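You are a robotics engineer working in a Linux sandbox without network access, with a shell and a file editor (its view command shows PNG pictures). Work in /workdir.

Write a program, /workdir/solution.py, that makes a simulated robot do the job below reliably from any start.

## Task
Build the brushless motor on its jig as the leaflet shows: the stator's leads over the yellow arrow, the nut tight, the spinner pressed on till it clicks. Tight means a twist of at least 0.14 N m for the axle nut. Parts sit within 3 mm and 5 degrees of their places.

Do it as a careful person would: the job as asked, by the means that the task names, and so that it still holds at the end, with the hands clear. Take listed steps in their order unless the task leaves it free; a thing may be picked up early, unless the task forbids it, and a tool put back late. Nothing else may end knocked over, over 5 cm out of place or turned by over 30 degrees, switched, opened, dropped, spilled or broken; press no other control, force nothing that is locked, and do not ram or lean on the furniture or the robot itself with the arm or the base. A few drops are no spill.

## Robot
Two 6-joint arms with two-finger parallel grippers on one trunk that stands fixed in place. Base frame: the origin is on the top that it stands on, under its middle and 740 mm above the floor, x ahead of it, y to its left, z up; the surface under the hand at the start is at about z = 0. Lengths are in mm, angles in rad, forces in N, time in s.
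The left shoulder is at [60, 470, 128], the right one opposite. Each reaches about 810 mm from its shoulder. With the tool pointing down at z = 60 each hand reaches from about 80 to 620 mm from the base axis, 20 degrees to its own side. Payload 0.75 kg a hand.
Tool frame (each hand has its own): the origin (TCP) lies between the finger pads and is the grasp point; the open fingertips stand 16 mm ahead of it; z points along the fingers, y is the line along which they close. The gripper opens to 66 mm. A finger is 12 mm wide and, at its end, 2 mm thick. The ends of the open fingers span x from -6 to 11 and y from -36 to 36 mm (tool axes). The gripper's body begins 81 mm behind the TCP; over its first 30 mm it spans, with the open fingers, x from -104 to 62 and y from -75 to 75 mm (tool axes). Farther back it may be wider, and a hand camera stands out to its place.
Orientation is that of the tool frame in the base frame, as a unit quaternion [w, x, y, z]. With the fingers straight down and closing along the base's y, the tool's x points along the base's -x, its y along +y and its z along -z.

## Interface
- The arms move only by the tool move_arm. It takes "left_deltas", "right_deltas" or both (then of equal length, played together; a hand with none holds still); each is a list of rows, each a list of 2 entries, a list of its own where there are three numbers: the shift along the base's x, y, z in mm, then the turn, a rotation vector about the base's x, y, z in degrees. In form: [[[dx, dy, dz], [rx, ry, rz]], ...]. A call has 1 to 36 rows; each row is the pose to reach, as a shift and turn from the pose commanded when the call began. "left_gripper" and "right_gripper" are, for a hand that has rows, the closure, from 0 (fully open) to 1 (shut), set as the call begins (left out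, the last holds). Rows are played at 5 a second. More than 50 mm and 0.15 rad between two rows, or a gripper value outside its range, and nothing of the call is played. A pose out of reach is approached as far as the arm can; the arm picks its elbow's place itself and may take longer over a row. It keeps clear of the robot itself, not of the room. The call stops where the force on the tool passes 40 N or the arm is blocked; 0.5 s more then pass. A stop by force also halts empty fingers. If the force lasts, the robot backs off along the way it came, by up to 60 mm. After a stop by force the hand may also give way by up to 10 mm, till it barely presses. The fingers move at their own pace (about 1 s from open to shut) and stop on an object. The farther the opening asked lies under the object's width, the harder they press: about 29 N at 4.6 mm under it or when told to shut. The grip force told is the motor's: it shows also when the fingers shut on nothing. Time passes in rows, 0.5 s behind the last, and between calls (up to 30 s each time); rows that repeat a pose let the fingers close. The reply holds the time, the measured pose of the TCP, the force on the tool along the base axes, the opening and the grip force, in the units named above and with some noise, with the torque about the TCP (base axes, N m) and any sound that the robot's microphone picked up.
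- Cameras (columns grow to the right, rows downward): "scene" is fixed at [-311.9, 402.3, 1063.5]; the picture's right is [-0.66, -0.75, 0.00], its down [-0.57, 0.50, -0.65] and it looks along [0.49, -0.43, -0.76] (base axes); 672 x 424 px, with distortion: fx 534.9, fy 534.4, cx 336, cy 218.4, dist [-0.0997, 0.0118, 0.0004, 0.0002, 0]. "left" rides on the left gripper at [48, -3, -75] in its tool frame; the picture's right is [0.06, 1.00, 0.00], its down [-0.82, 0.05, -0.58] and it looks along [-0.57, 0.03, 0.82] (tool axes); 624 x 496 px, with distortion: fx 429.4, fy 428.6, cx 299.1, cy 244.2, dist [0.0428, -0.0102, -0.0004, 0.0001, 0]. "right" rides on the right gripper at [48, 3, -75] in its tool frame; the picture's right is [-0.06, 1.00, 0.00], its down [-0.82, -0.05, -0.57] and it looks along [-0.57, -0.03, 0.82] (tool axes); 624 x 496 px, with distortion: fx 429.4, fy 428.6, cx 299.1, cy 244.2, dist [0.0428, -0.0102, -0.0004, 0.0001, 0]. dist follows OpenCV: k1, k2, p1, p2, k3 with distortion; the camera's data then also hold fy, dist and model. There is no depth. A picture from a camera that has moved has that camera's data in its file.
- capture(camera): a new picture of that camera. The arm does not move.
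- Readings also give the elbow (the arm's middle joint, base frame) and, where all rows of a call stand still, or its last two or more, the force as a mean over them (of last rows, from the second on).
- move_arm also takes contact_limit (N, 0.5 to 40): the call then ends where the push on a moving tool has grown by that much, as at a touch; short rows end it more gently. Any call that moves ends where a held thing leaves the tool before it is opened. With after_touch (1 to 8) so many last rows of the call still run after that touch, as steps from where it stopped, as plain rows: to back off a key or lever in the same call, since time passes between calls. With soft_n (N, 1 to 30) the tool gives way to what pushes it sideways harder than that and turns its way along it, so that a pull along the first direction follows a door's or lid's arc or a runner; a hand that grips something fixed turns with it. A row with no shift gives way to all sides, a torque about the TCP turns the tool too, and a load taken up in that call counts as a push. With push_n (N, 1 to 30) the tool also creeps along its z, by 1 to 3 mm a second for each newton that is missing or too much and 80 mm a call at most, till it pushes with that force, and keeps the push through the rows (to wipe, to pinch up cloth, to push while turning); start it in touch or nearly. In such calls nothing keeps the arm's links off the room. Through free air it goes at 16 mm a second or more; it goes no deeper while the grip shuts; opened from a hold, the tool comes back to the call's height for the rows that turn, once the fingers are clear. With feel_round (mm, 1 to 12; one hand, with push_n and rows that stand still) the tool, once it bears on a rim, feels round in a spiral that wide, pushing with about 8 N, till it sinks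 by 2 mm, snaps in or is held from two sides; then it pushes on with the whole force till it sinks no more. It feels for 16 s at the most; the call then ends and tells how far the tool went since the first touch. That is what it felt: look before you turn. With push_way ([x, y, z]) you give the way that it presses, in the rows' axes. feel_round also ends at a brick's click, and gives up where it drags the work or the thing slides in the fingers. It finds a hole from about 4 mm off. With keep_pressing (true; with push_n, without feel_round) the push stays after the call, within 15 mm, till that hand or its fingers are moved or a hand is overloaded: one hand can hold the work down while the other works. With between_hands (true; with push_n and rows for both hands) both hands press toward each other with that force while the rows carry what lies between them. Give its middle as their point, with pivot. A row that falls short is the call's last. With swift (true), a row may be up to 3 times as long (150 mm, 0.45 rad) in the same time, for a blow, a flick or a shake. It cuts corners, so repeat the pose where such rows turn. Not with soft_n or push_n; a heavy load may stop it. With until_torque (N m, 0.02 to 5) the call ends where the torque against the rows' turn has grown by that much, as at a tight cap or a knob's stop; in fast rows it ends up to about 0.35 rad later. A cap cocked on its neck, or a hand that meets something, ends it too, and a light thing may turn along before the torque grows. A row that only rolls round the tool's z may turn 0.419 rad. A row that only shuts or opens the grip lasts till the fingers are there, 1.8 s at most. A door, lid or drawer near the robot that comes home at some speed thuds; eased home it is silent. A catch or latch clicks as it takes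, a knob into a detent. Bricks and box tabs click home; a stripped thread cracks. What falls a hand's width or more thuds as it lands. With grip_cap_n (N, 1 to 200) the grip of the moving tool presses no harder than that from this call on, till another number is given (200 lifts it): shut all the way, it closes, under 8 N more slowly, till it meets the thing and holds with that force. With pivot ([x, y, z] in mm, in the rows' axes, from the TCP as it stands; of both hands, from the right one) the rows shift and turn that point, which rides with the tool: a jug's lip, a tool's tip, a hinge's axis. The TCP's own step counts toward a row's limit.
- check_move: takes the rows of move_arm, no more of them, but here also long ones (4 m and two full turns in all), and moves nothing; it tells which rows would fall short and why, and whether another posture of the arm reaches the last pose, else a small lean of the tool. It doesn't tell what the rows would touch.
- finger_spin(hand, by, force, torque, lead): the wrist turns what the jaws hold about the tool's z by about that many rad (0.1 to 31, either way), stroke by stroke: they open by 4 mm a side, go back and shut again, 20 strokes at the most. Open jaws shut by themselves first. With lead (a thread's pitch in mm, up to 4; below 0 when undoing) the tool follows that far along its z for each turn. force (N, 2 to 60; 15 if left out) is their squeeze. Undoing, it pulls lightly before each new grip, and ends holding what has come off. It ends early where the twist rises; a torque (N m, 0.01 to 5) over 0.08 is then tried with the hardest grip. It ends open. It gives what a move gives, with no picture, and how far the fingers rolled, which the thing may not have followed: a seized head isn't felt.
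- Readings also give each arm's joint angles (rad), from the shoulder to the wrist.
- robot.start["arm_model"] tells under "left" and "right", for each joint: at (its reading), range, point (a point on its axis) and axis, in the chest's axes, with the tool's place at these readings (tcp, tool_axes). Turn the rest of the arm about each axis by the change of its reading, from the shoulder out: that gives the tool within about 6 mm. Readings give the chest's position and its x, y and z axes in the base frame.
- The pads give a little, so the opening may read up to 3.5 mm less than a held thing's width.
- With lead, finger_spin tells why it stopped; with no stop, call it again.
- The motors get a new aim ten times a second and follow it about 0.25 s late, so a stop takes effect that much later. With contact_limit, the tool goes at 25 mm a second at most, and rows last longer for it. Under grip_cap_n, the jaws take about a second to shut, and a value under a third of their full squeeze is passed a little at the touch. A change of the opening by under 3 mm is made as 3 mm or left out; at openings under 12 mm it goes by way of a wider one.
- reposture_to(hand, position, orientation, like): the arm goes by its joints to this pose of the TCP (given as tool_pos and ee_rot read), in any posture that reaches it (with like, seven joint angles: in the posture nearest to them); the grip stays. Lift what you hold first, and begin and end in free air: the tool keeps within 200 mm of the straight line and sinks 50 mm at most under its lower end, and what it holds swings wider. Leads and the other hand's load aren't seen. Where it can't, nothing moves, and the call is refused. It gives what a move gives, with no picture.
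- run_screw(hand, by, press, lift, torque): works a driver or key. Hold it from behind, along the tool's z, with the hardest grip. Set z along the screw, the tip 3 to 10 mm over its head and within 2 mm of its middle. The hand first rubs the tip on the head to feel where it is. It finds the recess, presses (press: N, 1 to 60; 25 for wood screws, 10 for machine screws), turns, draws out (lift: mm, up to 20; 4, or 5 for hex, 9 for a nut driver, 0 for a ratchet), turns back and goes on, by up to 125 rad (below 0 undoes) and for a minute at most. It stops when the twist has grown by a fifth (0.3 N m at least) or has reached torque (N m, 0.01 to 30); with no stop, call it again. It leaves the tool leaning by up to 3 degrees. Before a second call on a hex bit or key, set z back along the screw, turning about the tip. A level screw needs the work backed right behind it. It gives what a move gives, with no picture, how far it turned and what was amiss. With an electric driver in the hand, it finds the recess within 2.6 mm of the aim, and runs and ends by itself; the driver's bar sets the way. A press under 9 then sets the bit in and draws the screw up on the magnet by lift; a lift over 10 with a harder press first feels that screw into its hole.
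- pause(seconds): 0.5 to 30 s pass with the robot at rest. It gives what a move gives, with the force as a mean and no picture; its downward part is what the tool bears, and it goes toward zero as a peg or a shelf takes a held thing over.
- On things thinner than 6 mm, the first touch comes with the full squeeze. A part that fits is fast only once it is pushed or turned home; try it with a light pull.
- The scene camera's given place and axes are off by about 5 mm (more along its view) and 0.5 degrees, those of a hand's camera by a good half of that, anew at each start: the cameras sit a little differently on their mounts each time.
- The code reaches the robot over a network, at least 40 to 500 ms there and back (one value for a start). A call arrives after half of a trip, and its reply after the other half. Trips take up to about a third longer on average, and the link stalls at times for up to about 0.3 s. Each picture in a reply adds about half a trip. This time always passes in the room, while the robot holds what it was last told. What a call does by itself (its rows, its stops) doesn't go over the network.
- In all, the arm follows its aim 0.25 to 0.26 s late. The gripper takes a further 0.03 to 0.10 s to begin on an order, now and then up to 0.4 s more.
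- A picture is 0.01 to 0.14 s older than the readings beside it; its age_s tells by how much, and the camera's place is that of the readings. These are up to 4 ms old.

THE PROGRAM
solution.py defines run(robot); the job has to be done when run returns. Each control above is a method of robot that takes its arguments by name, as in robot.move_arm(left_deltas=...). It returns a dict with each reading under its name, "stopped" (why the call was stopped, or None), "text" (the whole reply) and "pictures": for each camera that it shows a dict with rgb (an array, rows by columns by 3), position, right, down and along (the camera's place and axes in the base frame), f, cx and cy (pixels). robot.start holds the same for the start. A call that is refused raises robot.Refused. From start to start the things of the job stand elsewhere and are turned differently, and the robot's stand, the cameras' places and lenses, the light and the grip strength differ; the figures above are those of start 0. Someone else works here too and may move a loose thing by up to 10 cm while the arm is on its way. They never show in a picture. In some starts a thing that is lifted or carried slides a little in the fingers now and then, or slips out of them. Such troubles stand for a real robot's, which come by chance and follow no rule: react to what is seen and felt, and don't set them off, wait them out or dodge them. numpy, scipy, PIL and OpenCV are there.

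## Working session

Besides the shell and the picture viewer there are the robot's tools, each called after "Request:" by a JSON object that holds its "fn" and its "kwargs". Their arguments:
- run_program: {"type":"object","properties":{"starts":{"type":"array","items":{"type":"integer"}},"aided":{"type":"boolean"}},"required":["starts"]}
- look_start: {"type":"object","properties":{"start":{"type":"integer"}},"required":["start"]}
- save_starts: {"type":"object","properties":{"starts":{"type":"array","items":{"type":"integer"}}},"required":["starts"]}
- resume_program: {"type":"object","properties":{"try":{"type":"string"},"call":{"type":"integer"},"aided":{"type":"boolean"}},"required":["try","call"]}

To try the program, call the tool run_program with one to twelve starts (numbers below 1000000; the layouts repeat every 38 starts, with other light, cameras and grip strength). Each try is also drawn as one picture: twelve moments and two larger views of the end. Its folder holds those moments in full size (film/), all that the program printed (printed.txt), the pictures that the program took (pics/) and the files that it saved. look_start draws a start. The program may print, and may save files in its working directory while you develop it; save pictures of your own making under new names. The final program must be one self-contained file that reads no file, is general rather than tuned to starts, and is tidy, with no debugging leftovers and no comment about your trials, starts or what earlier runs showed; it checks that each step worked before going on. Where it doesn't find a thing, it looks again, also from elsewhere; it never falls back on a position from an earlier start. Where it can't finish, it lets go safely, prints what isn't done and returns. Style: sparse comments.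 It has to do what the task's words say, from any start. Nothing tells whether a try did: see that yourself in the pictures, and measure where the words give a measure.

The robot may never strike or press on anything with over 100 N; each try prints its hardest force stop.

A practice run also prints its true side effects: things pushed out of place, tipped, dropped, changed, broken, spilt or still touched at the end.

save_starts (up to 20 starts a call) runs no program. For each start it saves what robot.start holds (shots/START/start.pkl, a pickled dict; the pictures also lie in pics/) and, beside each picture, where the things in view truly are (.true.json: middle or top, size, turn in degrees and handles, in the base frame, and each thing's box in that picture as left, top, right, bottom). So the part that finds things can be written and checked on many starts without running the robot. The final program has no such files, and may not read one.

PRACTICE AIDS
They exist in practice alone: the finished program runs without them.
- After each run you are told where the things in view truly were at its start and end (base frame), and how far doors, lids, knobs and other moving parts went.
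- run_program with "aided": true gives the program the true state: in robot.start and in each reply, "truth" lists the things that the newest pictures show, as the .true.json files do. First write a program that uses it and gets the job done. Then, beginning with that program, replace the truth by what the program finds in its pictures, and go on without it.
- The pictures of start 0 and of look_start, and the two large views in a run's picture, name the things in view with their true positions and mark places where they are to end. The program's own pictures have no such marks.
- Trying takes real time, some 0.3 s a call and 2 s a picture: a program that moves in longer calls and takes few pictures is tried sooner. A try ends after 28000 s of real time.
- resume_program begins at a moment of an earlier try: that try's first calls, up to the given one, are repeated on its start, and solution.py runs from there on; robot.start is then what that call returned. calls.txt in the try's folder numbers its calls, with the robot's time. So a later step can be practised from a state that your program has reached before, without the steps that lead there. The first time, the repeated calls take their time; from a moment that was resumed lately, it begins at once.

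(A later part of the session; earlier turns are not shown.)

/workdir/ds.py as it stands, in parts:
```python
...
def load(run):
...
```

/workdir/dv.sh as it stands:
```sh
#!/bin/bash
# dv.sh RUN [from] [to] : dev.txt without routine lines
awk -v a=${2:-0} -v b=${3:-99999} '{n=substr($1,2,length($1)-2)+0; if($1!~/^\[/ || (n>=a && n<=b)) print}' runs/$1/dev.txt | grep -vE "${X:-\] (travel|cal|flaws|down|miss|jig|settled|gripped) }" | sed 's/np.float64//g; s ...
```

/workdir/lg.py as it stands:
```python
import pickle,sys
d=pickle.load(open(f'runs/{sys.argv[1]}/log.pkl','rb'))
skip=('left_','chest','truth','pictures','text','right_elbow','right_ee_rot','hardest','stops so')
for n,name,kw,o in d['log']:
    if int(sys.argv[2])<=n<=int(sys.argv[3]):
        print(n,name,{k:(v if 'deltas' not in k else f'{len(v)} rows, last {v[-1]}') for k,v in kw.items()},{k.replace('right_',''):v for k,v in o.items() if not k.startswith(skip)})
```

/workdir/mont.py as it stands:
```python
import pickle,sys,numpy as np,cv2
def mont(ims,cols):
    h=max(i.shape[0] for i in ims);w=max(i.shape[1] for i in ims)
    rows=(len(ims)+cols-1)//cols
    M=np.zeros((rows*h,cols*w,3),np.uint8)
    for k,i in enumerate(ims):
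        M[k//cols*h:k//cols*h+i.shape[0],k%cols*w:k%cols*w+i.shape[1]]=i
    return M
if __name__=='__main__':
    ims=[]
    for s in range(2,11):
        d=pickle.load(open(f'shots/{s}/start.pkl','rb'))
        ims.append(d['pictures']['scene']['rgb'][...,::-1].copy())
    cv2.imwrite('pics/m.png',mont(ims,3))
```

```bash
cd /workdir && X="\] (cal|flaws) " W=220 ./dv.sh 023_start46 440 560; python lg.py 023_start46 470 502 | cut -c1-220
```

```text
[440] jig 94 1.0 [ 0.1  0.6 -0.6 -0.0  0.1 -0.0]
[442] travel right [ 287.3 -183.5  125.9] 7 True [ 0.0 -0.6  2.6] None
[443] jig 60 0.88 [ 0.4  0.1 -1.2 -0.2  0.1 -0.0]
[443] inspect collar 57 0.97 [-0.1 -0.0  0.9 -0.1 -0.3 -0.0] truth [0.3 0.3 1.3] T0/0
[443] ===== nut
[446] travel right [ 144.3 -197.8   97.1] 7 True [ 2.6  3.6 -0.5] None
[447] locate nut 41 1.0 [ 0.4 -0.1 -0.0 -0.1 -0.0  0.0] truth [ 0.3  0.3 -0.3] T0/0
[447] grasps [(0.2, 0, 39), (0.2, 0, 39), (0.2, 0, 39), (0.2, 0, 39), (0.2, 0, 39), (0.2, 0, 39), (0.3, 0, 39), (0.3, 0, 39), (0.3, 0, 39), (0.3, 0, 39), (0.3, 0, 39), (0.4, 0, 39)]
[450] travel right [ 153.8 -160.5   55.2] 2 True [ 1.1  0.6 -0.7] None
[451] take nut 36 0.88 [ 0.0 -0.4  1.1 -0.1 -0.0  0.0] truth [0.3 0.  0.8] T1/0
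[453] take nut 33 0.8 [ 0.1  0.3 -1.0  0.0  0.0  0.0] truth [ 0.4  0.3 -0.2] T1/0
[454] settled True [ 0.6  0.0 -0.0 -0.0 -0.0 -0.2] [-0.6  0.9  3.2]
[455] gripped 23.1 27.9 [ 0.4 -0.4  0.1  0.0 -0.1 -0.2] [1.4 3.8 2.8]
[457] hold nut 23.1 25 1.0 [ 0.6  0.1 -0.6 -0.1 -0.0 -0.0] truth [-0.1  0.4 -0.5] T0/0
[459] travel right [ 325.7 -132.1  119.5] 11 True [ 0.5 -0.2 -3.5] None
[460] hold nut 23.1 19 0.76 [-0.3 -0.8  1.1  0.1  0.0  0.0] truth [-0.8 -0.3  1. ] T0/1
[460] jig 50 0.94 [-0.6 -0.5 -0.5  0.0  0.1  0.0]
[460] miss [ 0.2 -0.1  8.0 -0.0  0.3 -0.3]
[465] hold nut 23.1 17 0.65 [ 0.7  1.3 -1.7  0.2  0.1  0.0] truth [-0.2  0.2 -0.6] T1/0
[465] jig 47 0.94 [-0.0 -0.1 -0.6 -0.0  0.1  0.0]
[465] miss [ 0.5  1.5 -0.5 -0.6 -0.1  0.1]
[471] hold nut 23.1 19 0.76 [-1.3 -2.4  3.8  0.1 -0.0  0.0] truth [-2.2 -1.9  3.5] T0/1
[471] jig 50 0.93 [ 0.1  0.0 -0.5 -0.0  0.0 -0.1]
[471] miss [-1.3 -3.2  3.5  0.1 -0.5  0.4]
[486] hold nut 23.1 20 0.83 [-0.0 -0.3 -2.0  0.1  0.0  0.0] truth [-1.  -0.9  1.7] T0/0
[486] jig 54 0.98 [-0.2 -0.1 -0.6  0.0  0.0 -0.0]
[486] miss [-0.6 -0.8 -3.1 -0.2 -0.3  0.1]
[491] hold nut 23.1 14 0.58 [-0.2 -0.4  0.5  0.1  0.1  0.0] truth [-1.3 -1.3  2.4] T1/0
[491] jig 47 0.98 [-0.0  0.2 -0.5  0.1  0.1  0.0]
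[491] miss [-0.1 -0.2  1.4  0.3 -0.6  0.1]
[492] down 2.85 True [-0.1  1.9  3.9  0.3 -0.1  0.0] [-4.7 -6.3 -0.4] 23.1 None
[493] down -0.65 True [ 1.1  2.6  2.4  1.0 -0.5  0.1] [ 2.9  4.1 13.6] 23.1 None
[494] stroke True -0.01 1.12 0.04 [ 1.4 -0.6 11.1] 23.1 [  7.0   0.5 104.7]
[494] foot 84.78
[497] jig 45 0.76 [ 0.5  0.3 -0.2  0.2 -0.1 -0.1]
[500] nut grip 0.0 8.2 [ 0.4 -2.2  0.3 -0.1  0.7  0.2] [ 2.5  4.4 -1.1]
[500] TROUBLE the nut has come off the axle
[505] travel right [ 321.3 -170.4  159.0] 22 True [-0.5 -1.2 -0.1] None
[506] jig 75 0.88 [-0.3 -0.1 -0.5 -0.0  0.0  0.1]
[508] travel right [ 287.2 -183.6  138.0] 7 True [-0.0 -2.3  2.0] None
[509] jig 55 0.89 [ 0.5  0.1 -1.2 -0.2  0.1 -0.1]
[509] inspect nut 30 0.33 [ 0.7 -1.4 -2.6  0.0 -0.1 -0.0] truth [-45.9  -8.2  50.9] T0/90
[511] travel right [ 275.2 -117.9  149.8] 14 True [-0.5  1.7 -1.9] None
[512] jig 78 0.97 [-0.7 -0.4 -0.7  0.1  0.1 -0.0]
[512] inspect nut 37 0.27 [ 0.7 -1.6 -2.4  0.0  0.1 -0.0] truth [-46.6  -8.7  51.1] T0/90
[515] travel right [ 225.0 -247.7  247.6] 14 True [ 0.3 -1.5 -0.5] None
[518] travel right [ 234.7 -133.4  247.6] 5 True [ 0.3  2.8 -0.8] None
[521] travel right [ 342.1 -125.6  247.6] 4 True [ 3.9  0.2 -1.2] None
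[524] travel right [ 332.9 -237.1  247.6] 5 True [-3.7 -0.5 -0.6] None
[525] find nut [(0.38, ([ 288.0, -117.0,   17.0])), (0.36, ([ 377.0, -119.0,   24.0])), (0.34, ([ 378.0, -118.0,   21.0]))]
[528] travel right [ 208.4 -433.5  228.8] 31 True [-2.2 -1.3  1.2] None
[532] travel right [ 176.8 -495.8  201.2] 43 True [-1.5  1.6 -1.8] None
[535] travel right [ 115.6 -239.5  247.6] 14 True [ 2.0  1.4 -0.6] None
[538] travel right [202.4 -86.6 228.8] 10 True [-0.4  2.1 -1.0] None
[541] travel right [232.2  59.6 201.2] 6 True [ 0.3 -1.9 -3.4] None
[544] travel right [223.1  29.2 201.2] 11 True [-2.2  0.1 -2.2] None
[547] travel right [242.9 -60.6 247.6] 5 True [ 2.8 -1.0 -1.1] None
[550] travel right [ 230.7 -229.1  247.6] 7 True [0.3 0.2 2.9] None
[553] travel right [ 209.9 -382.8  247.6] 7 True [-3.0  0.9  3.7] None
[556] travel right [ 200.6 -505.2  247.6] 8 True [-2.1  1.7  0.3] None
[559] travel right [ 294.2 -505.2  228.8] 4 True [ 7.2  0.0 -0.4] None
470 move_arm {'right_deltas': '1 rows, last [[1.174, 1.513, 0.052], [0.4265, -0.3324, 0.1025]]'} {'stopped': None, 'time': 676.9, 'tool_pos': [332.8, -152.8, 105.4], 'wrist_force': [2.0, 3.1, -0.8], 'moment': [-0.19, 0.0
471 capture {'camera': 'right'} {'stopped': None, 'taken': ''}
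472 move_arm {'right_deltas': '1 rows, last [[4.238, 5.286, -7.375], [-0.5026, 0.4042, -0.7287]]'} {'stopped': None, 'time': 678.3, 'tool_pos': [336.5, -148.8, 104.2], 'wrist_force': [-4.7, -6.1, -1.0], 'moment': [0.06, 
473 move_arm {'right_deltas': '1 rows, last [[-2.044, -2.648, -3.14], [-0.8938, 0.6924, -0.1402]]'} {'stopped': None, 'time': 679.3, 'tool_pos': [335.8, -149.3, 103.2], 'wrist_force': [-2.1, -3.5, 0.5], 'moment': [0.17, 
474 move_arm {'right_deltas': '1 rows, last [[-1.983, -2.478, -0.608], [-0.2182, 0.188, 0.5392]]'} {'stopped': None, 'time': 680.4, 'tool_pos': [335.3, -150.2, 103.2], 'wrist_force': [0.4, 0.6, 0.8], 'moment': [0.18, -0.
475 move_arm {'right_deltas': '1 rows, last [[-0.12, -0.116, -1.059], [0.0552, -0.0401, -0.1615]]'} {'stopped': None, 'time': 681.4, 'tool_pos': [334.3, -150.6, 100.9], 'wrist_force': [2.2, 3.1, 3.6], 'moment': [-0.09, 0
476 move_arm {'right_deltas': '1 rows, last [[1.428, 1.817, 1.495], [0.4045, -0.3161, 0.0147]]'} {'stopped': None, 'time': 682.4, 'tool_pos': [334.2, -150.6, 100.9], 'wrist_force': [-2.3, -1.8, 1.0], 'moment': [0.05, 0.0
477 move_arm {'right_deltas': '1 rows, last [[0.464, 0.61, -0.007], [0.1756, -0.1334, -0.0011]]'} {'stopped': None, 'time': 683.4, 'tool_pos': [334.3, -150.5, 100.9], 'wrist_force': [-1.2, -0.7, 4.3], 'moment': [-0.18, 0
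478 move_arm {'right_deltas': '1 rows, last [[0.239, 0.314, -0.003], [0.09, -0.0682, 0.0081]]'} {'stopped': None, 'time': 684.4, 'tool_pos': [334.3, -150.6, 100.9], 'wrist_force': [-0.2, 0.0, 6.7], 'moment': [-0.31, 0.16
479 move_arm {'right_deltas': '1 rows, last [[0.354, 0.466, -0.002], [0.1334, -0.1011, 0.0119]]'} {'stopped': None, 'time': 685.4, 'tool_pos': [334.3, -150.6, 100.9], 'wrist_force': [-1.6, -1.5, 5.4], 'moment': [-0.18, 0
480 move_arm {'right_deltas': '1 rows, last [[0.32, 0.422, -0.001], [0.1209, -0.0917, 0.0108]]'} {'stopped': None, 'time': 686.4, 'tool_pos': [334.3, -150.6, 100.9], 'wrist_force': [-2.7, -1.8, 4.6], 'moment': [-0.2, 0.1
481 move_arm {'right_deltas': '1 rows, last [[0.32, 0.422, 0.001], [0.1209, -0.0917, 0.0108]]'} {'stopped': None, 'time': 687.4, 'tool_pos': [334.3, -150.6, 100.8], 'wrist_force': [-1.2, -0.3, 9.8], 'moment': [-0.3, 0.21
482 move_arm {'right_deltas': '1 rows, last [[0.592, 0.778, 1.068], [0.3216, -0.2483, 0.0168]]'} {'stopped': None, 'time': 688.3, 'tool_pos': [334.3, -150.5, 100.8], 'wrist_force': [-4.4, -5.3, 4.3], 'moment': [-0.14, -0
483 move_arm {'right_deltas': '1 rows, last [[0.226, 0.299, 0.004], [0.0859, -0.0651, -0.0001]]'} {'stopped': None, 'time': 689.3, 'tool_pos': [334.3, -150.5, 100.8], 'wrist_force': [-3.3, -2.9, 8.4], 'moment': [-0.32, 0
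484 move_arm {'right_deltas': '1 rows, last [[0.193, 0.255, 0.004], [0.073, -0.0554, 0.0065]]'} {'stopped': None, 'time': 690.3, 'tool_pos': [334.3, -150.5, 100.8], 'wrist_force': [-4.0, -3.3, 8.0], 'moment': [-0.3, 0.12
485 move_arm {'right_deltas': '1 rows, last [[0.181, 0.24, 0.004], [0.0685, -0.052, 0.0061]]'} {'stopped': None, 'time': 691.3, 'tool_pos': [334.3, -150.5, 100.8], 'wrist_force': [-4.7, -3.8, 7.6], 'moment': [-0.29, 0.14
486 capture {'camera': 'right'} {'stopped': None, 'taken': ''}
487 move_arm {'right_deltas': '1 rows, last [[0.011, -0.187, 5.262], [-0.3697, 0.2504, -0.1059]]'} {'stopped': None, 'time': 692.8, 'tool_pos': [334.2, -150.4, 100.8], 'wrist_force': [-6.1, -6.0, -2.7], 'moment': [0.08, 
488 move_arm {'right_deltas': '1 rows, last [[-0.503, -0.565, 10.047], [1.3013, -1.0238, 0.0354]]'} {'stopped': None, 'time': 693.8, 'tool_pos': [335.0, -149.8, 105.8], 'wrist_force': [2.0, 1.7, -3.7], 'moment': [-0.06, 
489 move_arm {'right_deltas': '1 rows, last [[-0.199, -0.454, -14.062], [-1.504, 1.1501, 0.0127]]'} {'stopped': None, 'time': 694.8, 'tool_pos': [335.5, -149.8, 104.7], 'wrist_force': [-1.9, -1.7, 2.7], 'moment': [-0.17,
490 move_arm {'right_deltas': '1 rows, last [[-0.565, -0.75, 3.194], [0.0841, -0.077, 0.0523]]'} {'stopped': None, 'time': 695.8, 'tool_pos': [335.2, -150.1, 104.7], 'wrist_force': [-1.9, -2.6, -0.8], 'moment': [0.13, -0
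491 capture {'camera': 'right'} {'stopped': None, 'taken': ''}
492 move_arm {'right_deltas': '2 rows, last [[2.645, 2.031, -3.854], [0.0269, 0.589, -0.153]]'} {'stopped': None, 'time': 697.6, 'tool_pos': [335.6, -147.8, 102.1], 'wrist_force': [-4.7, -6.3, -0.4], 'moment': [-0.15, 0.
493 move_arm {'right_deltas': '2 rows, last [[-1.994, -3.969, -10.287], [-0.6262, 0.1172, 0.1317]]'} {'stopped': None, 'time': 698.8, 'tool_pos': [336.7, -147.5, 100.6], 'wrist_force': [2.9, 4.1, 13.6], 'moment': [-0.09,
494 move_arm {'right_deltas': '8 rows, last [[-0.001, -0.047, 0.002], [3.1124, -3.2638, -64.5989]]', 'until_torque': 0.13} {'stopped': None, 'time': 701.6, 'tool_pos': [341.0, -150.9, 100.6], 'wrist_force': [1.4, -0.6, 1
495 move_arm {'right_deltas': '2 rows, last [[1.954, -0.288, 7.5], [0.641, -0.8402, 0.1508]]', 'right_gripper': 0.3939393939393939} {'stopped': None, 'time': 702.8, 'tool_pos': [338.1, -151.3, 95.4], 'wrist_force': [1.4,
496 move_arm {'right_deltas': '26 rows, last [[-0.08, 0.021, -0.006], [-13.6698, 8.509, 217.0461]]'} {'stopped': None, 'time': 708.8, 'tool_pos': [337.3, -151.4, 94.9], 'wrist_force': [3.5, 3.2, -2.2], 'moment': [0.07, -
497 capture {'camera': 'right'} {'stopped': None, 'taken': ''}
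498 move_arm {'right_deltas': '2 rows, last [[-9.306, -1.274, 6.901], [0.3938, 0.1289, -0.2044]]'} {'stopped': None, 'time': 710.5, 'tool_pos': [330.9, -150.9, 99.0], 'wrist_force': [5.6, 7.1, 0.0], 'moment': [0.0, -0.11
499 move_arm {'right_deltas': '1 rows, last [[5.585, 1.941, -0.986], [0.1715, -1.3004, -0.0524]]'} {'stopped': None, 'time': 711.5, 'tool_pos': [334.4, -150.9, 99.3], 'wrist_force': [0.6, 1.0, -0.8], 'moment': [-0.11, 0.
500 move_arm {'right_deltas': '2 rows, last [[-0.491, 0.233, -0.047], [0.053, 0.1462, 0.1708]]', 'right_gripper': 1.0, 'grip_cap_n': 17} {'stopped': None, 'time': 713.2, 'tool_pos': [333.7, -149.2, 99.4], 'wrist_force': 
501 move_arm {'right_deltas': '2 rows, last [[-0.429, 0.358, -0.007], [0.0366, 0.0134, -0.1983]]', 'right_gripper': 0.8181818181818181} {'stopped': None, 'time': 714.4, 'tool_pos': [333.9, -149.5, 99.6], 'wrist_force': [
502 move_arm {'right_deltas': '6 rows, last [[0.099, 2.672, 44.527], [0.7548, -0.7013, -0.2756]]'} {'stopped': None, 'time': 716.4, 'tool_pos': [333.9, -147.5, 137.7], 'wrist_force': [0.6, 0.7, -5.5], 'moment': [0.18, -0
```

```bash
cd /workdir && X="\] (cal|flaws) " W=220 ./dv.sh 023_start48 270 420
```

```text
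[270] travel right [ 326.6 -199.1  142.4] 5 True [ 2.4 -0.4 -0.4] None
[271] jig 106 0.99 [-0.0  0.4 -0.5  0.0  0.1 -0.1]
[273] travel right [ 290.5 -210.2  120.4] 7 True [-0.9 -0.2  1.2] None
[274] jig 72 0.91 [ 0.4  0.4 -0.9 -0.2 -0.0 -0.1]
[274] inspect upper bearing 84 1.0 [ 0.1 -0.1  1.4  0.4 -0.6 -0.0] truth [0.9 0.3 1.4] T1/0
[274] ===== rotor bell
[277] travel right [ 433.0 -357.8  115.3] 8 True [ 2.1 -1.4 -2.8] None
[278] locate rotor bell 80 0.88 [-0.7 -1.0  0.3 -0.5 -0.5 -0.0] truth [-1.  -1.3 -0.8] T1/0
[278] grasps [(0.1, 1, 48), (0.1, 1, 48), (0.1, 1, 48), (0.1, 1, 48), (0.1, 1, 48), (0.1, 1, 48), (0.1, 1, 48), (0.2, 7, 48), (0.2, 7, 48), (0.2, 7, 48), (0.2, 7, 48), (0.2, 8, 48)]
[281] travel right [ 473.2 -345.4   77.3] 2 True [1.4 1.1 1.9] None
[282] take rotor bell 73 0.86 [-0.0 -0.2 -0.1  0.3 -0.5 -0.0] truth [-1.5 -1.7 -0.3] T0/0
[284] take rotor bell 68 0.86 [-0.1 -0.1  0.3 -0.1 -0.1 -0.0] truth [-1.6 -1.7 -0.1] T1/0
[291] settled True [ 0.3  0.6 -0.0  0.0  0.1 -0.0] [1.2 0.2 1.8]
[292] gripped 32.2 25.8 [-0.2  0.0  0.2  0.2 -0.0 -0.1] [5.6 2.4 3.5]
[294] hold rotor bell 32.2 53 0.9 [ 0.1  0.2 -0.0  0.3  0.1 -0.0] truth [-1.4 -1.6  0.3] T0/0
[296] TROUBLE the rotor bell slipped out of the hand
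[299] travel right [ 327.0 -198.4  128.3] 12 True [-1.3 -1.9  8.9] None
[300] jig 64 1.0 [-0.4 -0.2 -0.6  0.1  0.1  0.1]
[302] travel right [ 290.5 -210.1  106.3] 7 True [-0.5  0.4  5.3] None
[303] jig 55 0.89 [ 0.5  0.4 -0.6 -0.2  0.0 -0.1]
[303] inspect rotor bell 53 0.31 [-5.6 -0.6 33.0  0.1 26.9  0.0] truth [-149.5  201.    59.7] T27/0
[305] travel right [ 283.5 -139.6  118.7] 14 True [-0.1  3.8  0.3] None
[306] jig 67 0.96 [-1.0 -0.4 -0.3  0.1  0.1  0.1]
[306] inspect rotor bell 62 0.24 [-5.7 -0.9 33.1 -0.2 27.0  0.1] truth [-150.6  200.5   59.8] T27/0
[309] travel right [ 346.6 -419.0  252.9] 14 True [ 3.8 -2.0  4.7] None
[312] travel right [ 353.5 -319.1  252.9] 4 True [-0.4 -0.4 -1.0] None
[315] travel right [ 470.3 -312.1  252.9] 5 True [ 1.0 -1.3 -6.4] None
[318] travel right [ 466.1 -415.9  252.9] 4 True [ 2.0  0.6 -1.1] None
[319] find rotor bell [(0.91, ([ 489.0, -361.0,   21.0])), (0.91, ([ 489.0, -361.0,   21.0])), (0.91, ([ 489.0, -361.0,   21.0]))]
[319] found rotor bell 0.91 [-0.4 -1.4 -0.1] T0/0
[321] travel right [ 451.4 -370.9  116.4] 6 True [-2.5  0.9  2.2] None
[322] locate rotor bell 79 0.88 [-0.1 -0.2 -0.2 -0.1  0.4  0.0] truth [-0.4 -1.6 -0.3] T0/0
[322] grasps [(0.1, 0, 48), (0.1, 0, 48), (0.1, 0, 48), (0.2, 0, 48), (0.2, 0, 48), (0.2, 0, 48), (0.2, 7, 48), (0.2, 0, 48), (0.2, 7, 48), (0.3, 8, 48), (0.3, 7, 48), (0.3, 8, 48)]
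[325] travel right [ 492.2 -358.0   77.2] 6 True [-0.9 -0.1 -0.1] None
[326] take rotor bell 71 0.83 [ 0.2 -0.2 -0.3  0.2 -0.6 -0.0] truth [-0.5 -1.9 -0.5] T0/0
[328] take rotor bell 73 0.9 [-0.2 -0.1  0.3 -0.2  0.2  0.0] truth [-0.6 -2.  -0.2] T1/0
[329] settled True [-0.5 -0.2 -0.2 -0.4 -0.4 -0.1] [-0.3  0.8  2.9]
[330] gripped 31.4 26.3 [-0.5 -0.1  0.0 -0.5 -0.3 -0.1] [3.8 1.1 4.2]
[332] hold rotor bell 31.4 54 0.89 [-0.4 -0.3  0.5 -0.1  0.2  0.0] truth [-1.2 -2.6  1.1] T1/1
[334] travel right [ 337.8 -155.8  140.5] 16 True [ 0.7 -0.3 -3.7] None
[335] hold rotor bell 31.4 53 0.87 [ 0.1  0.1 -0.0  0.1 -0.0  0.0] truth [-0.7 -0.8  0.7] T0/0
[335] jig 22 0.96 [ 0.3 -0.5 -0.3  0.0  0.0 -0.0]
[335] miss [ 0.4  0.5  6.6 -0.2 -0.4 -0.6]
[339] hold rotor bell 31.4 53 0.87 [ 0.1  0.1 -0.1  0.1 -0.2  0.0] truth [-0.2 -0.2  0.4] T0/1
[339] jig 21 0.95 [ 0.1 -0.0 -0.5  0.0  0.0  0.0]
[339] miss [ 0.7  0.3  0.4  0.4 -0.2 -0.0]
[340] down 54.0 True [ 1.3 -0.9 55.2  0.1 -0.6 -0.0] [1.2 1.6 3.8] 31.4 None
[341] down 47.0 True [-0.8 -1.1 48.2 -0.0  0.0 -0.1] [2.0 1.2 2.9] 31.4 None
[342] down 40.0 True [-0.2 -0.5 41.7 -0.2  0.1 -0.1] [1.6 1.6 2.9] 31.4 None
[343] down 33.0 True [-0.1 -0.8 33.3 -0.3  0.0 -0.1] [1.3 0.6 2.5] 31.4 None
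[344] down 26.0 True [ 0.1  0.0 25.0  0.2 -0.1 -0.1] [1.7 0.6 3.7] 31.4 None
[345] down 19.0 True [ 0.2 -0.1 18.6  0.2 -0.1 -0.1] [2.0 1.4 2.9] 31.4 None
[346] down 12.0 True [-0.1 -0.9 10.1 -0.3  0.1 -0.1] [-3.2 -2.3 -0.1] 31.4 None
[347] down 5.0 True [ 0.2  0.6  6.4  0.0  0.0 -0.1] [0.4 0.7 3.7] 31.4 None
[348] down 1.5 True [-0.0 -0.4  1.8 -0.1  0.1 -0.1] [1.3 0.5 3.0] 31.4 None
[349] down -1 True [ 0.1 -0.4  1.3 -0.1 -0.0 -0.1] [1.3 0.4 9.0] 31.4 None
[354] travel right [ 326.4 -199.2  128.3] 6 True [0.7 0.0 2.6] None
[355] jig 65 1.0 [ 0.3  0.4 -0.4  0.0  0.1  0.0]
[357] travel right [ 290.5 -210.2  106.3] 7 True [-0.6  0.7  3.6] None
[358] jig 54 0.86 [ 0.2  0.5 -0.8 -0.2  0.0 -0.1]
[358] inspect rotor bell 137 0.93 [ 0.4 -0.1  0.6  0.3 -0.4  0.0] truth [1.  0.4 0.5] T0/0
[358] ===== collar
[361] travel right [ 257.9 -316.8  119.0] 6 True [3.4 0.9 5.5] None
[362] locate collar 43 0.93 [ 0.5  0.4 -2.5 -0.1 -0.1 -0.0] truth [-0.3  0.5 -1. ] T0/0
[362] grasps [(0.2, 0, 37), (0.2, 0, 37), (0.2, 0, 37), (0.2, 0, 37), (0.2, 0, 37), (0.2, 0, 37), (0.3, 0, 37), (0.3, 0, 37), (0.4, 8, 37), (0.4, 8, 37), (0.4, 7, 37), (0.4, 7, 37)]
[365] travel right [ 292.2 -289.6   72.2] 3 True [0.6 0.8 1.3] None
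[366] take collar 40 0.93 [-0.5 -0.6  0.4 -0.1 -0.2 -0.0] truth [-0.8 -0.  -0.6] T0/0
[368] take collar 45 0.98 [-0.0  0.1  1.2  0.3 -0.1  0.0] truth [-0.8  0.   0.6] T0/0
[370] settled True [-0.1 -0.5  0.1  0.4 -0.2  0.4] [-2.8 -3.7  0.4]
[371] gripped 20.3 25.4 [-1.4 -0.5  0.1  0.5 -0.5  0.4] [2.2 1.5 4.2]
[373] hold collar 20.3 31 1.0 [ 0.7 -0.2 -0.3  0.1 -0.8  0.0] truth [-0.3  0.5 -0.1] T2/1
[375] travel right [ 338.6 -154.8  120.4] 9 True [-0.5  2.5 -7.0] None
[376] hold collar 20.3 31 1.0 [ 0.1  0.1 -0.3 -0.1 -0.0 -0.0] truth [-0.  -0.1  0.4] T0/1
[376] jig 50 1.0 [-0.5 -1.0 -0.5  0.1  0.1  0.1]
[376] miss [ 1.8  4.1  3.9 -0.3 -0.0  0.4]
[381] hold collar 20.3 31 1.0 [ 0.0 -0.1 -0.0 -0.1 -0.0  0.0] truth [ 0. -0.  0.] T0/1
[381] jig 54 0.98 [-0.0 -0.0 -0.5  0.1  0.1 -0.0]
[381] miss [ 0.6 -0.7 -0.5  0.1 -0.0  0.3]
[385] hold collar 20.3 31 1.0 [-0.0  0.0  0.0  0.1  0.1 -0.0] truth [-0.3 -1.  -0.7] T1/1
[385] jig 55 1.0 [-0.1 -0.1 -0.9  0.1  0.1  0.0]
[385] miss [-0.3  0.8 -0.8  0.6  0.1 -0.3]
[386] down 13.76 True [-1.2  0.4 13.1 -0.1 -0.1 -0.1] [1.6 1.1 3.6] 20.3 None
[387] down 6.76 True [-1.0  0.2  6.6  0.2  0.2  0.2] [0.7 0.3 3.4] 20.3 None
[388] down 3.26 True [-0.7 -0.0  3.3 -0.2 -0.1  0.2] [ 0.1 -0.8  2.8] 20.3 None
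[389] down -0.24 True [-1.0  0.3  0.6 -0.0  0.4 -0.1] [0.8 1.3 5.7] 20.3 None
[390] down -1 True [-0.1  0.9  0.6  0.1 -0.2  0.1] [4.3 5.5 6.9] 20.3 None
[395] travel right [ 326.3 -199.4  151.8] 5 True [ 0.3 -0.7  0.4] None
[396] jig 93 1.0 [ 0.3  0.6 -0.5  0.0  0.1 -0.0]
[398] travel right [ 290.5 -210.2  129.8] 7 True [-2.7  1.1  2.0] None
[399] jig 60 0.87 [ 0.5  0.4 -0.9 -0.2  0.0 -0.1]
[399] inspect collar 57 0.95 [-0.3  0.2  0.9 -0.0  0.0 -0.0] truth [0.5 0.8 1.3] T0/0
[399] ===== nut
[402] travel right [ 305.5 -488.5  102.2] 13 True [0.7 1.1 6.2] None
[403] locate nut 38 0.93 [-0.3 -0.2 -0.2  0.1 -0.0  0.0] truth [-1.  -1.1 -0.6] T0/0
[403] grasps [(0.2, 0, 39), (0.2, 0, 39), (0.2, 0, 39), (0.2, 0, 39), (0.2, 0, 39), (0.3, 0, 39), (0.3, 0, 39), (0.3, 0, 39), (0.3, 0, 39), (0.3, 0, 39), (0.3, 0, 39), (0.4, 0, 39)]
[406] travel right [ 344.5 -491.4   55.1] 3 True [ 1.6 -3.5  0.2] None
[407] take nut 32 0.82 [-1.0 -0.2  1.0 -0.1 -0.1 -0.0] truth [-2.  -1.3  0.6] T0/0
[409] take nut 33 0.8 [ 0.8  0.1 -0.6  0.1  0.1  0.0] truth [-1.2 -1.3 -0.1] T0/0
[411] settled True [ 0.1  0.0  0.0  0.4 -0.7 -0.3] [-1.4  1.4  4.4]
[412] gripped 23.8 25.8 [-0.3 -0.2  0.1  0.5 -1.0 -0.3] [ 1.5 -0.2  0.2]
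[414] hold nut 23.8 25 0.93 [-0.1 -0.4 -0.7 -0.0  0.1  0.0] truth [-1.5 -1.8 -0.6] T1/1
[416] travel right [ 335.9 -158.1  119.6] 17 True [-2.1  1.5 -5.1] None
[417] hold nut 23.8 20 0.74 [-0.6 -0.1  0.8  0.0 -0.1  0.0] truth [-0.4 -0.4  0.9] T0/1
[417] jig 49 1.0 [-0.7 -0.9 -0.5  0.0  0.1  0.1]
[417] miss [ 0.1  2.5  6.9 -0.4  0.1 -0.1]
```

```bash
cd /workdir && X="\] (cal|flaws|travel) " W=200 ./dv.sh 023_start48 417 620; python fv.py 3 0.7 023_start46:457 023_start46:460 023_start46:465 023_start46:471 023_start46:486 023_start46:491
```

```text
[417] hold nut 23.8 20 0.74 [-0.6 -0.1  0.8  0.0 -0.1  0.0] truth [-0.4 -0.4  0.9] T0/1
[417] jig 49 1.0 [-0.7 -0.9 -0.5  0.0  0.1  0.1]
[417] miss [ 0.1  2.5  6.9 -0.4  0.1 -0.1]
[430] hold nut 23.2 18 0.69 [ 0.0  0.1 -1.1  0.1 -0.1  0.0] truth [-0.2  0.   0.2] T0/1
[430] jig 47 1.0 [ 0.1 -0.0 -0.6  0.1  0.1  0.0]
[430] miss [ 0.6 -0.0 -1.7 -0.0 -0.2 -0.2]
[431] down -0.16 True [ 0.5  0.5  0.2  0.0 -0.1  0.1] [0.7 0.1 8.7] 23.2 None
[432] down -1 True [ 0.5  0.5  0.2  0.0 -0.2 -0.0] [ 2.1  3.1 10.8] 23.2 None
[433] stroke True -0.03 1.69 0.06 [-3.9 -5.4  5.1] 23.2 [  0.1  -1.0 104.0]
[433] foot 84.66
[436] jig 39 0.8 [-0.0  0.8 -0.6  0.2 -0.1 -0.1]
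[441] nut grip 23.8 15.0 [ 0.4 -0.3  0.4 -0.9 -0.6  0.1] [ 2.1  2.4 -0.4]
[442] stroke True -2.69 2.63 0.05 [-0.2 -1.8 -4.0] 23.4 [  0.1  -1.9 102.9]
[442] foot 83.6
[445] jig 47 0.85 [ 0.8 -2.5 -0.7  0.3 -0.0 -2.3]
[449] nut grip 24.5 14.4 [-0.1  0.2 -1.2  0.5 -0.7  0.1] [1.9 2.9 0.0]
[450] stroke True -2.71 2.61 0.08 [ 1.1  0.1 -1.9] 23.4 [  1.1  -2.0 104.2]
[450] foot 82.54
[453] jig 46 0.81 [ 1.6 -3.7 -0.4  0.2 -0.1 -3.0]
[461] nut grip 24.5 13.8 [-1.2 -0.1  1.1 -0.2 -0.9  0.1] [-4.1 -4.7 -0.7]
[462] stroke True -2.68 2.64 0.05 [-5.0 -7.1  0.2] 24.2 [-0.7 -1.5 99.3]
[462] foot 81.48
[465] jig 43 0.81 [ 0.2 -0.1 -0.6  0.1 -0.1 -0.2]
[467] nut grip 24.0 15.0 [ 1.5 -0.3 -1.0 -0.3  0.6  0.2] [-1.4 -3.0 -0.8]
[468] stroke True -2.67 2.64 0.08 [-4.9 -7.0  1.0] 23.4 [ -0.9   0.9 100.5]
[468] foot 80.43
[471] jig 45 0.82 [-0.2  0.1 -0.7  0.2 -0.1  0.0]
[478] nut grip 24.3 11.7 [-0.6 -0.0 -0.4 -0.5 -0.2 -0.1] [-1.2 -2.2 -0.1]
[479] stroke True -2.69 0.17 0.04 [-0.1 -0.8  0.1] 24.2 [ 0.2 -0.9 99.0]
[479] foot 79.86
[482] jig 49 0.82 [ 0.1 -0.1 -0.9  0.1 -0.1  0.0]
[485] nut grip 23.7 10.4 [-0.3 -0.2  0.7 -0.1  0.4  0.0] [ 0.1 -0.6  0.7]
[486] stroke True -2.68 0.18 0.14 [-1.1 -2.8  0.5] 23.4 [-0.4 -0.9 97.5]
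[486] foot 79.29
[489] jig 50 0.83 [-0.0  0.1 -1.0  0.2 -0.0  0.0]
[493] nut grip 24.5 15.1 [-0.6 -0.2  0.0 -0.4  0.1  0.1] [ 0.0 -1.1  0.7]
[494] stroke False -2.67 -2.3 -0.2 [1.4 1.0 0.4] 23.4 [ 0.1 -0.1 98.7]
[494] foot 79.21
[499] jig 66 0.8 [ 0.3 -0.2 -0.7  0.1 -0.1 -0.0]
[505] nut grip 23.8 25.8 [ 0.4 -0.2  0.9 -0.1  0.6 -0.3] [1.1 1.5 1.9]
[513] wrench 0.06 [0, 0, 9, 16, 18, 18, 16, 22, 22] 24.0
[519] jig 85 0.94 [ 0.2 -0.3 -0.5 -0.0  0.1  0.0]
[522] jig 66 0.93 [ 0.4  0.6 -1.2 -0.2  0.0 -0.0]
[522] inspect nut 77 0.86 [-0.4 -0.6  2.0  0.6  0.0  0.0] truth [-0.1 -0.2  1.5] T1/0
[522] ===== spinner
[526] locate spinner 65 0.97 [-1.3 -0.6 -0.3  0.3  0.5  0.0] truth [-0.7 -1.2  0.8] T89/91
[526] grasps [(6.8, 21, 54), (7.6, 24, 54), (7.9, 24, 54), (8.2, 31, 54), (8.3, 21, 48), (8.3, 14, 54), (8.9, 18, 54), (9.1, 24, 48), (9.1, 18, 54), (9.4, 24, 48), (9.7, 31, 48), (9.8, 14, 48)]
[530] take spinner 56 0.97 [ 0.6 -0.1  0.5 -0.9 -2.4 -0.0] truth [-1.5 -1.2  1. ] T91/91
[532] take spinner 52 0.91 [-0.4  0.2 -0.1  0.1 -1.1  0.0] truth [-1.4 -1.   0. ] T92/91
[535] settled True [ 0.2  0.4  0.1 -0.6  0.3 -0.3] [-0.7 -1.9  0.4]
[536] gripped 36.6 26.0 [-1.2  0.2  0.2 -0.8  0.0 -0.2] [1.0 1.1 2.1]
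[538] hold spinner 36.6 31 0.84 [-0.3  0.5  0.2  0.9  0.5 -0.0] truth [-1.5 -1.7  1.1] T91/91
[541] hold spinner 36.6 36 0.95 [-0.0 -0.0 -0.0 -0.1  0.4 -0.0] truth [ 0.1 -0.6  1.7] T2/3
[541] jig 44 0.85 [-0.2 -0.9  0.1  0.0 -0.1  0.2]
[541] miss [ 4.9  1.6 -0.1 -2.3 -1.0 -1.9]
[547] hold spinner 36.6 37 0.95 [ 0.0 -0.0  0.1  0.0 -0.0  0.0] truth [-0.1 -1.5  1.5] T0/1
[547] jig 40 0.82 [-0.1 -0.2  0.1  0.0 -0.1 -0.0]
[547] miss [-0.1  0.0 -1.3 -0.2  0.1 -0.5]
[548] down 22.69 True [ 0.7  0.8 21.7 -0.1 -0.4 -0.4] [-5.9 -3.3  1.6] 36.6 None
[549] down 15.69 True [ 0.3  0.6 12.9 -0.1 -0.4 -0.2] [-0.8 -0.2  3.0] 36.6 None
[550] down 8.69 True [ 0.0  0.2  7.4 -0.0 -0.1 -0.1] [-2.4 -2.0  2.9] 35.8 None
[551] down 5.19 True [ 0.2  0.1  5.0  0.2 -0.0  0.1] [-6.9 -4.3  5.2] 35.8 None
[552] down 1.69 True [ 0.3  0.4  4.6  0.1 -0.0 -0.1] [-1.9 -2.1  9.0] 35.8 None
[553] hold spinner 35.8 39 0.93 [-0.4 -0.1 -4.4 -0.5  1.2 -0.0] truth [-0.8 -1.4  1.1] T1/3
[553] jig 22 0.76 [-0.2 -0.4  0.2  0.0 -0.0 -0.1]
[553] miss [-0.2  0.6 -8.3 -0.3  1.2 -0.0]
[559] hold spinner 35.8 40 0.95 [-0.0  0.0 -0.1 -0.0 -0.2  0.0] truth [-0.7 -0.6  1.4] T0/1
[559] jig 25 0.74 [ 0.4  0.3  0.1  0.0 -0.0  0.0]
[559] miss [-0.7  0.0  0.1  0.3 -0.1 -0.0]
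[560] down 5.64 True [ 0.3  0.5  5.6  0.1 -0.2 -0.0] [-10.0  -4.3   1.8] 35.8 None
[561] down 2.64 True [ 0.6  0.4  2.6  0.4 -0.6  0.0] [0.7 0.4 3.7] 35.8 None
[562] down -0.36 True [-0.2 -0.3  1.0 -0.1  0.1  0.2] [-8.9 -5.4  2.9] 35.8 None
[563] down -1 True [ 0.3  0.5  0.5  0.2  0.2 -0.0] [3.7 1.7 6.6] 35.8 None
[569] jig 77 0.99 [-0.4  0.8 -0.5  0.0  0.1 -0.1]
[572] jig 46 0.88 [ 0.7 -0.0 -0.9 -0.2  0.0 -0.0]
[572] inspect spinner 111 0.93 [ 0.5  0.8  0.4 -0.2 -0.2 -0.0] truth [ 1.  -0.1  1.1] T0/0
[583] press -2 True [-1.0  0.2 -2.4  0.1 -0.3 -0.4] [1.1 0.9 4.0] 23.7 
[584] press 0 True [-1.2  0.1 -0.6  0.0 -0.4  0.5] [0.8 0.9 5.0] 24.0 
[585] press 2 True [-1.2 -0.1  0.0 -0.0 -0.4 -0.8] [1.1 2.1 8.8] 24.6 
[586] press 4 True [-1.5 -0.1  0.3  0.0 -0.6 -0.2] [0.6 1.6 9.8] 24.8 
[587] SOUND heard snap
[587] press 6 True [-1.8  0.0  1.6 -0.0 -0.7  0.4] [ 1.3  3.2 12.6] 25.1 snap
[593] jig 77 1.0 [-0.7 -0.1 -0.6  0.0  0.0 -0.0]
[596] jig 49 0.89 [ 0.5 -0.0 -0.8 -0.1  0.0 -0.0]
[596] inspect spinner 111 0.93 [ 0.5  0.3 -0.7 -0.7  0.0  0.0] truth [0.9 0.5 0.9] T1/0
[604] time 1177.91 113.1
```

View /workdir/pics/m.png

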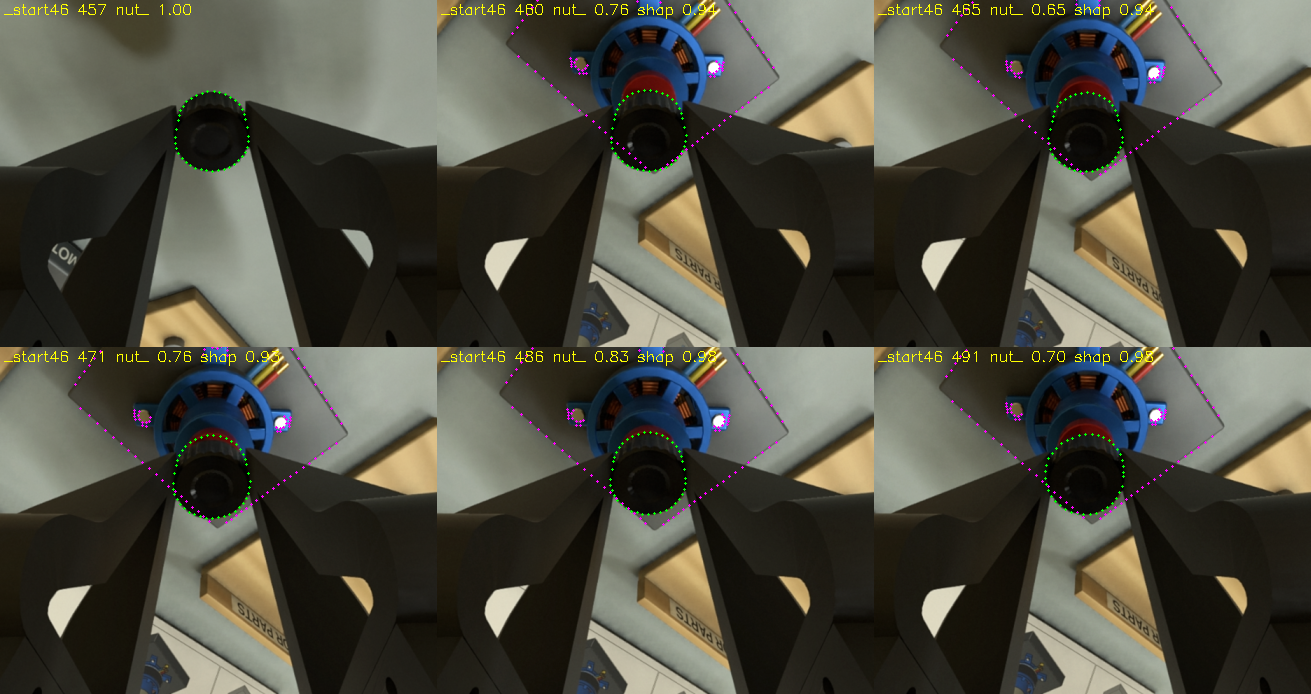

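```bash
cd /workdir && cat slips.py; ls runs | tr '\n' ' '; grep -l "slipped" runs/*/dev.txt | wc -l; grep -H "slipped out\|turned in the hand" runs/*/dev.txt | cut -c1-120
```

```text
import pickle,glob,sys,numpy as np
for f in sorted(glob.glob(f'runs/{sys.argv[1] if len(sys.argv)>1 else ""}*/log.pkl')):
    try: d=pickle.load(open(f,'rb')); L=d['log']
    except Exception: continue
    L=[l for l in L if len(l)==4 and isinstance(l[3],dict)]
    for i,(n,name,kw,o) in enumerate(L):
        if 'left the tool' in str(o.get('stopped')):
            side='left' if 'left hand' in o['stopped'] else 'right'
            prev=[l[3] for l in L[:i] if l[1]=='move_arm' and 'truth' in l[3]][-1]; P=np.array(prev[side+'_tool_pos'])
            t=min(prev['truth'],key=lambda t:np.linalg.norm(P-t['centre']))
            aft=[u for l in L[i+2:i+30] for u in l[3].get('truth',[]) if u['name']==t['name']]
            print(f[5:17],n,side,t['name'],t['centre'],t['tilt'],'tool',o[side+'_tool_pos'],o['stopped'][11:18],'of',len(kw[side+'_deltas']),'->',[(u['centre'],u['tilt']) for u in aft[:2]],o.get('heard'))
002_start1 004_start0 005_start0 005_start14 006_start0 006_start14 007_start1 008_start1 008_start2 008_start7 008_start9 009_start11 009_start13 009_start33 009_start36 010_start13 010_start33 011_start11 011_start13 011_start36 011_start49 012_start1 012_start11 012_start35 012_start9 013_start11 013_start13 013_start25 013_start31 014_start11 014_start13 014_start25 014_start31 015_start25 016_start25 017_start25 018_start39 018_start42 018_start47 018_start69 019_start40 019_start50 019_start52 019_start60 019_start68 019_start70 019_start77 019_start85 020_start52 021_start68 022_start41 022_start43 022_start58 022_start70 022_start72 022_start73 022_start77 022_start85 023_start44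 023_start45 023_start46 023_start48 023_start49 023_start51 023_start53 023_start76 4
runs/012_start1/dev.txt:    raise Trouble(f"the {part.name} has turned in the hand")
runs/012_start1/dev.txt:<run_path>.Trouble: the stator has turned in the hand
runs/012_start11/dev.txt:    raise Trouble(f"the {part.name} has turned in the hand")
runs/012_start11/dev.txt:<run_path>.Trouble: the spacer has turned in the hand
runs/012_start35/dev.txt:    raise Trouble(f"the {part.name} has turned in the hand")
runs/012_start35/dev.txt:<run_path>.Trouble: the stator has turned in the hand
runs/013_start11/dev.txt:    raise Trouble(f"the {part.name} has turned in the hand")
runs/013_start11/dev.txt:<run_path>.Trouble: the spacer has turned in the hand
runs/013_start13/dev.txt:    raise Trouble(f"the {part.name} has turned in the hand")
runs/013_start13/dev.txt:<run_path>.Trouble: the spacer has turned in the hand
runs/013_start25/dev.txt:    raise Trouble(f"the {part.name} has turned in the hand")
runs/013_start25/dev.txt:<run_path>.Trouble: the spacer has turned in the hand
runs/013_start31/dev.txt:    raise Trouble(f"the {part.name} has turned in the hand")
runs/013_start31/dev.txt:<run_path>.Trouble: the spacer has turned in the hand
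runs/019_start60/dev.txt:[283] TROUBLE the rotor bell slipped out of the hand
runs/022_start70/dev.txt:[439] TROUBLE the spinner has turned in the hand
runs/022_start72/dev.txt:[159] TROUBLE the stator slipped out of the hand
runs/022_start73/dev.txt:[164] TROUBLE the stator slipped out of the hand
runs/023_start48/dev.txt:[296] TROUBLE the rotor bell slipped out of the hand
```

```bash
cd /workdir && timeout 500 python slips.py 2>&1 | cut -c1-260; python -c "
import pickle
d=pickle.load(open('runs/023_start46/log.pkl','rb'))
print([l[3]['truth'] for l in d['log'] if l[0]==512][0])"
```

```text
014_start11/ 417 right spinner cap [294.0, -505.0, 19.0] 91 tool [296.9, -510.6, 56.7] row 5 ( of 5 -> [] None
014_start25/ 496 right spinner cap [331.0, -150.0, 90.0] 0 tool [326.3, -145.8, 131.5] row 7 ( of 7 -> [([330.0, -150.0, 90.0], 0), ([330.0, -150.0, 90.0], 0)] None
018_start69/ 488 right axle nut [330.0, -150.0, 86.0] 0 tool [344.5, -158.4, 95.9] row 10  of 36 -> [([326.0, -151.0, 86.0], 1), ([326.0, -151.0, 86.0], 1)] None
019_start60/ 283 right rotor bell [349.0, -405.0, 33.0] 0 tool [355.5, -407.8, 81.8] row 5 ( of 5 -> [([349.0, -403.0, 33.0], 0), ([349.0, -403.0, 33.0], 0)] None
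022_start72/ 159 right wound stator [246.0, 77.0, 43.0] 0 tool [258.9, 62.3, 82.4] row 3 ( of 12 -> [([245.0, 75.0, 21.0], 0), ([245.0, 75.0, 21.0], 0)] None
022_start73/ 164 right wound stator [245.0, -18.0, 31.0] 0 tool [247.1, -26.2, 119.3] row 7 ( of 28 -> [([292.0, -49.0, 9.0], 180), ([292.0, -49.0, 9.0], 180)] None
023_start48/ 296 right rotor bell [464.0, -337.0, 46.0] 0 tool [472.4, -334.4, 185.1] row 5 ( of 19 -> [([484.0, -351.0, 21.0], 0), ([484.0, -351.0, 21.0], 0)] None
[{'name': 'wound stator', 'centre': [319.0, -150.0, 34.0], 'size': [44.0, 66.0, 18.0], 'yaw': -90.0, 'tilt': 0, 'foot_top_z': [25.0, 43.0]}, {'name': 'ball bearing', 'centre': [330.0, -150.0, 64.0], 'size': [25.0, 25.0, 8.0], 'yaw': -100.0, 'tilt': 0, 'foot_top_z': [60.0, 68.0]}, {'name': 'ball bearing', 'centre': [330.0, -150.0, 47.0], 'size': [25.0, 25.0, 8.0], 'yaw': -103.0, 'tilt': 0, 'foot_top_z': [43.0, 51.0]}, {'name': 'brass spacer', 'centre': [330.0, -150.0, 56.0], 'size': [15.0, 15.0, 9.0], 'yaw': -79.0, 'tilt': 0, 'foot_top_z': [51.0, 60.0]}, {'name': 'rotor bell', 'centre': [330.0, -149.0, 50.0], 'size': [54.0, 54.0, 41.0], 'yaw': -40.0, 'tilt': 0, 'foot_top_z': [29.0, 70.0]}, {'name': 'axle collar', 'centre': [330.0, -150.0, 73.0], 'size': [20.0, 20.0, 10.0], 'yaw': -86.0, 'tilt': 0, 'foot_top_z': [68.0, 78.0]}, {'name': 'axle nut', 'centre': [377.0, -143.0, 32.0], 'size': [25.0, 24.0, 13.0], 'yaw': 107.0, 'tilt': 90, 'foot_top_z': [15.0, 49.0]}, {'name': 'spinner cap', 'centre': [435.0, -367.0, 31.0], 'size': [38.0, 38.0, 51.0], 'yaw': -48.0, 'tilt': 91, 'foot_top_z': [12.0, 51.0]}, {'name': 'motor jig', 'centre': [330.0, -150.0, 43.0], 'size': [120.0, 100.0, 85.0], 'yaw': -90.0, 'tilt': 0, 'foot_top_z': [0.0, 85.0]}, {'name': 'stator parts board', 'centre': [333.0, 32.0, 17.0],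 'size': [180.0, 190.0, 34.0], 'yaw': -91.0, 'tilt': 0, 'foot_top_z': [0.0, 34.0]}, {'name': 'rotor parts board', 'centre': [374.0, -328.0, 17.0], 'size': [180.0, 190.0, 34.0], 'yaw': -95.0, 'tilt': 0, 'foot_top_z': [0.0, 34.0]}, {'name': 'motor leaflet', 'centre': [595.0, -49.0, 133.0], 'size': [420.0, 193.0, 265.0], 'yaw': -90.0, 'tilt': 0, 'foot_top_z': [0.0, 265.0]}]
```

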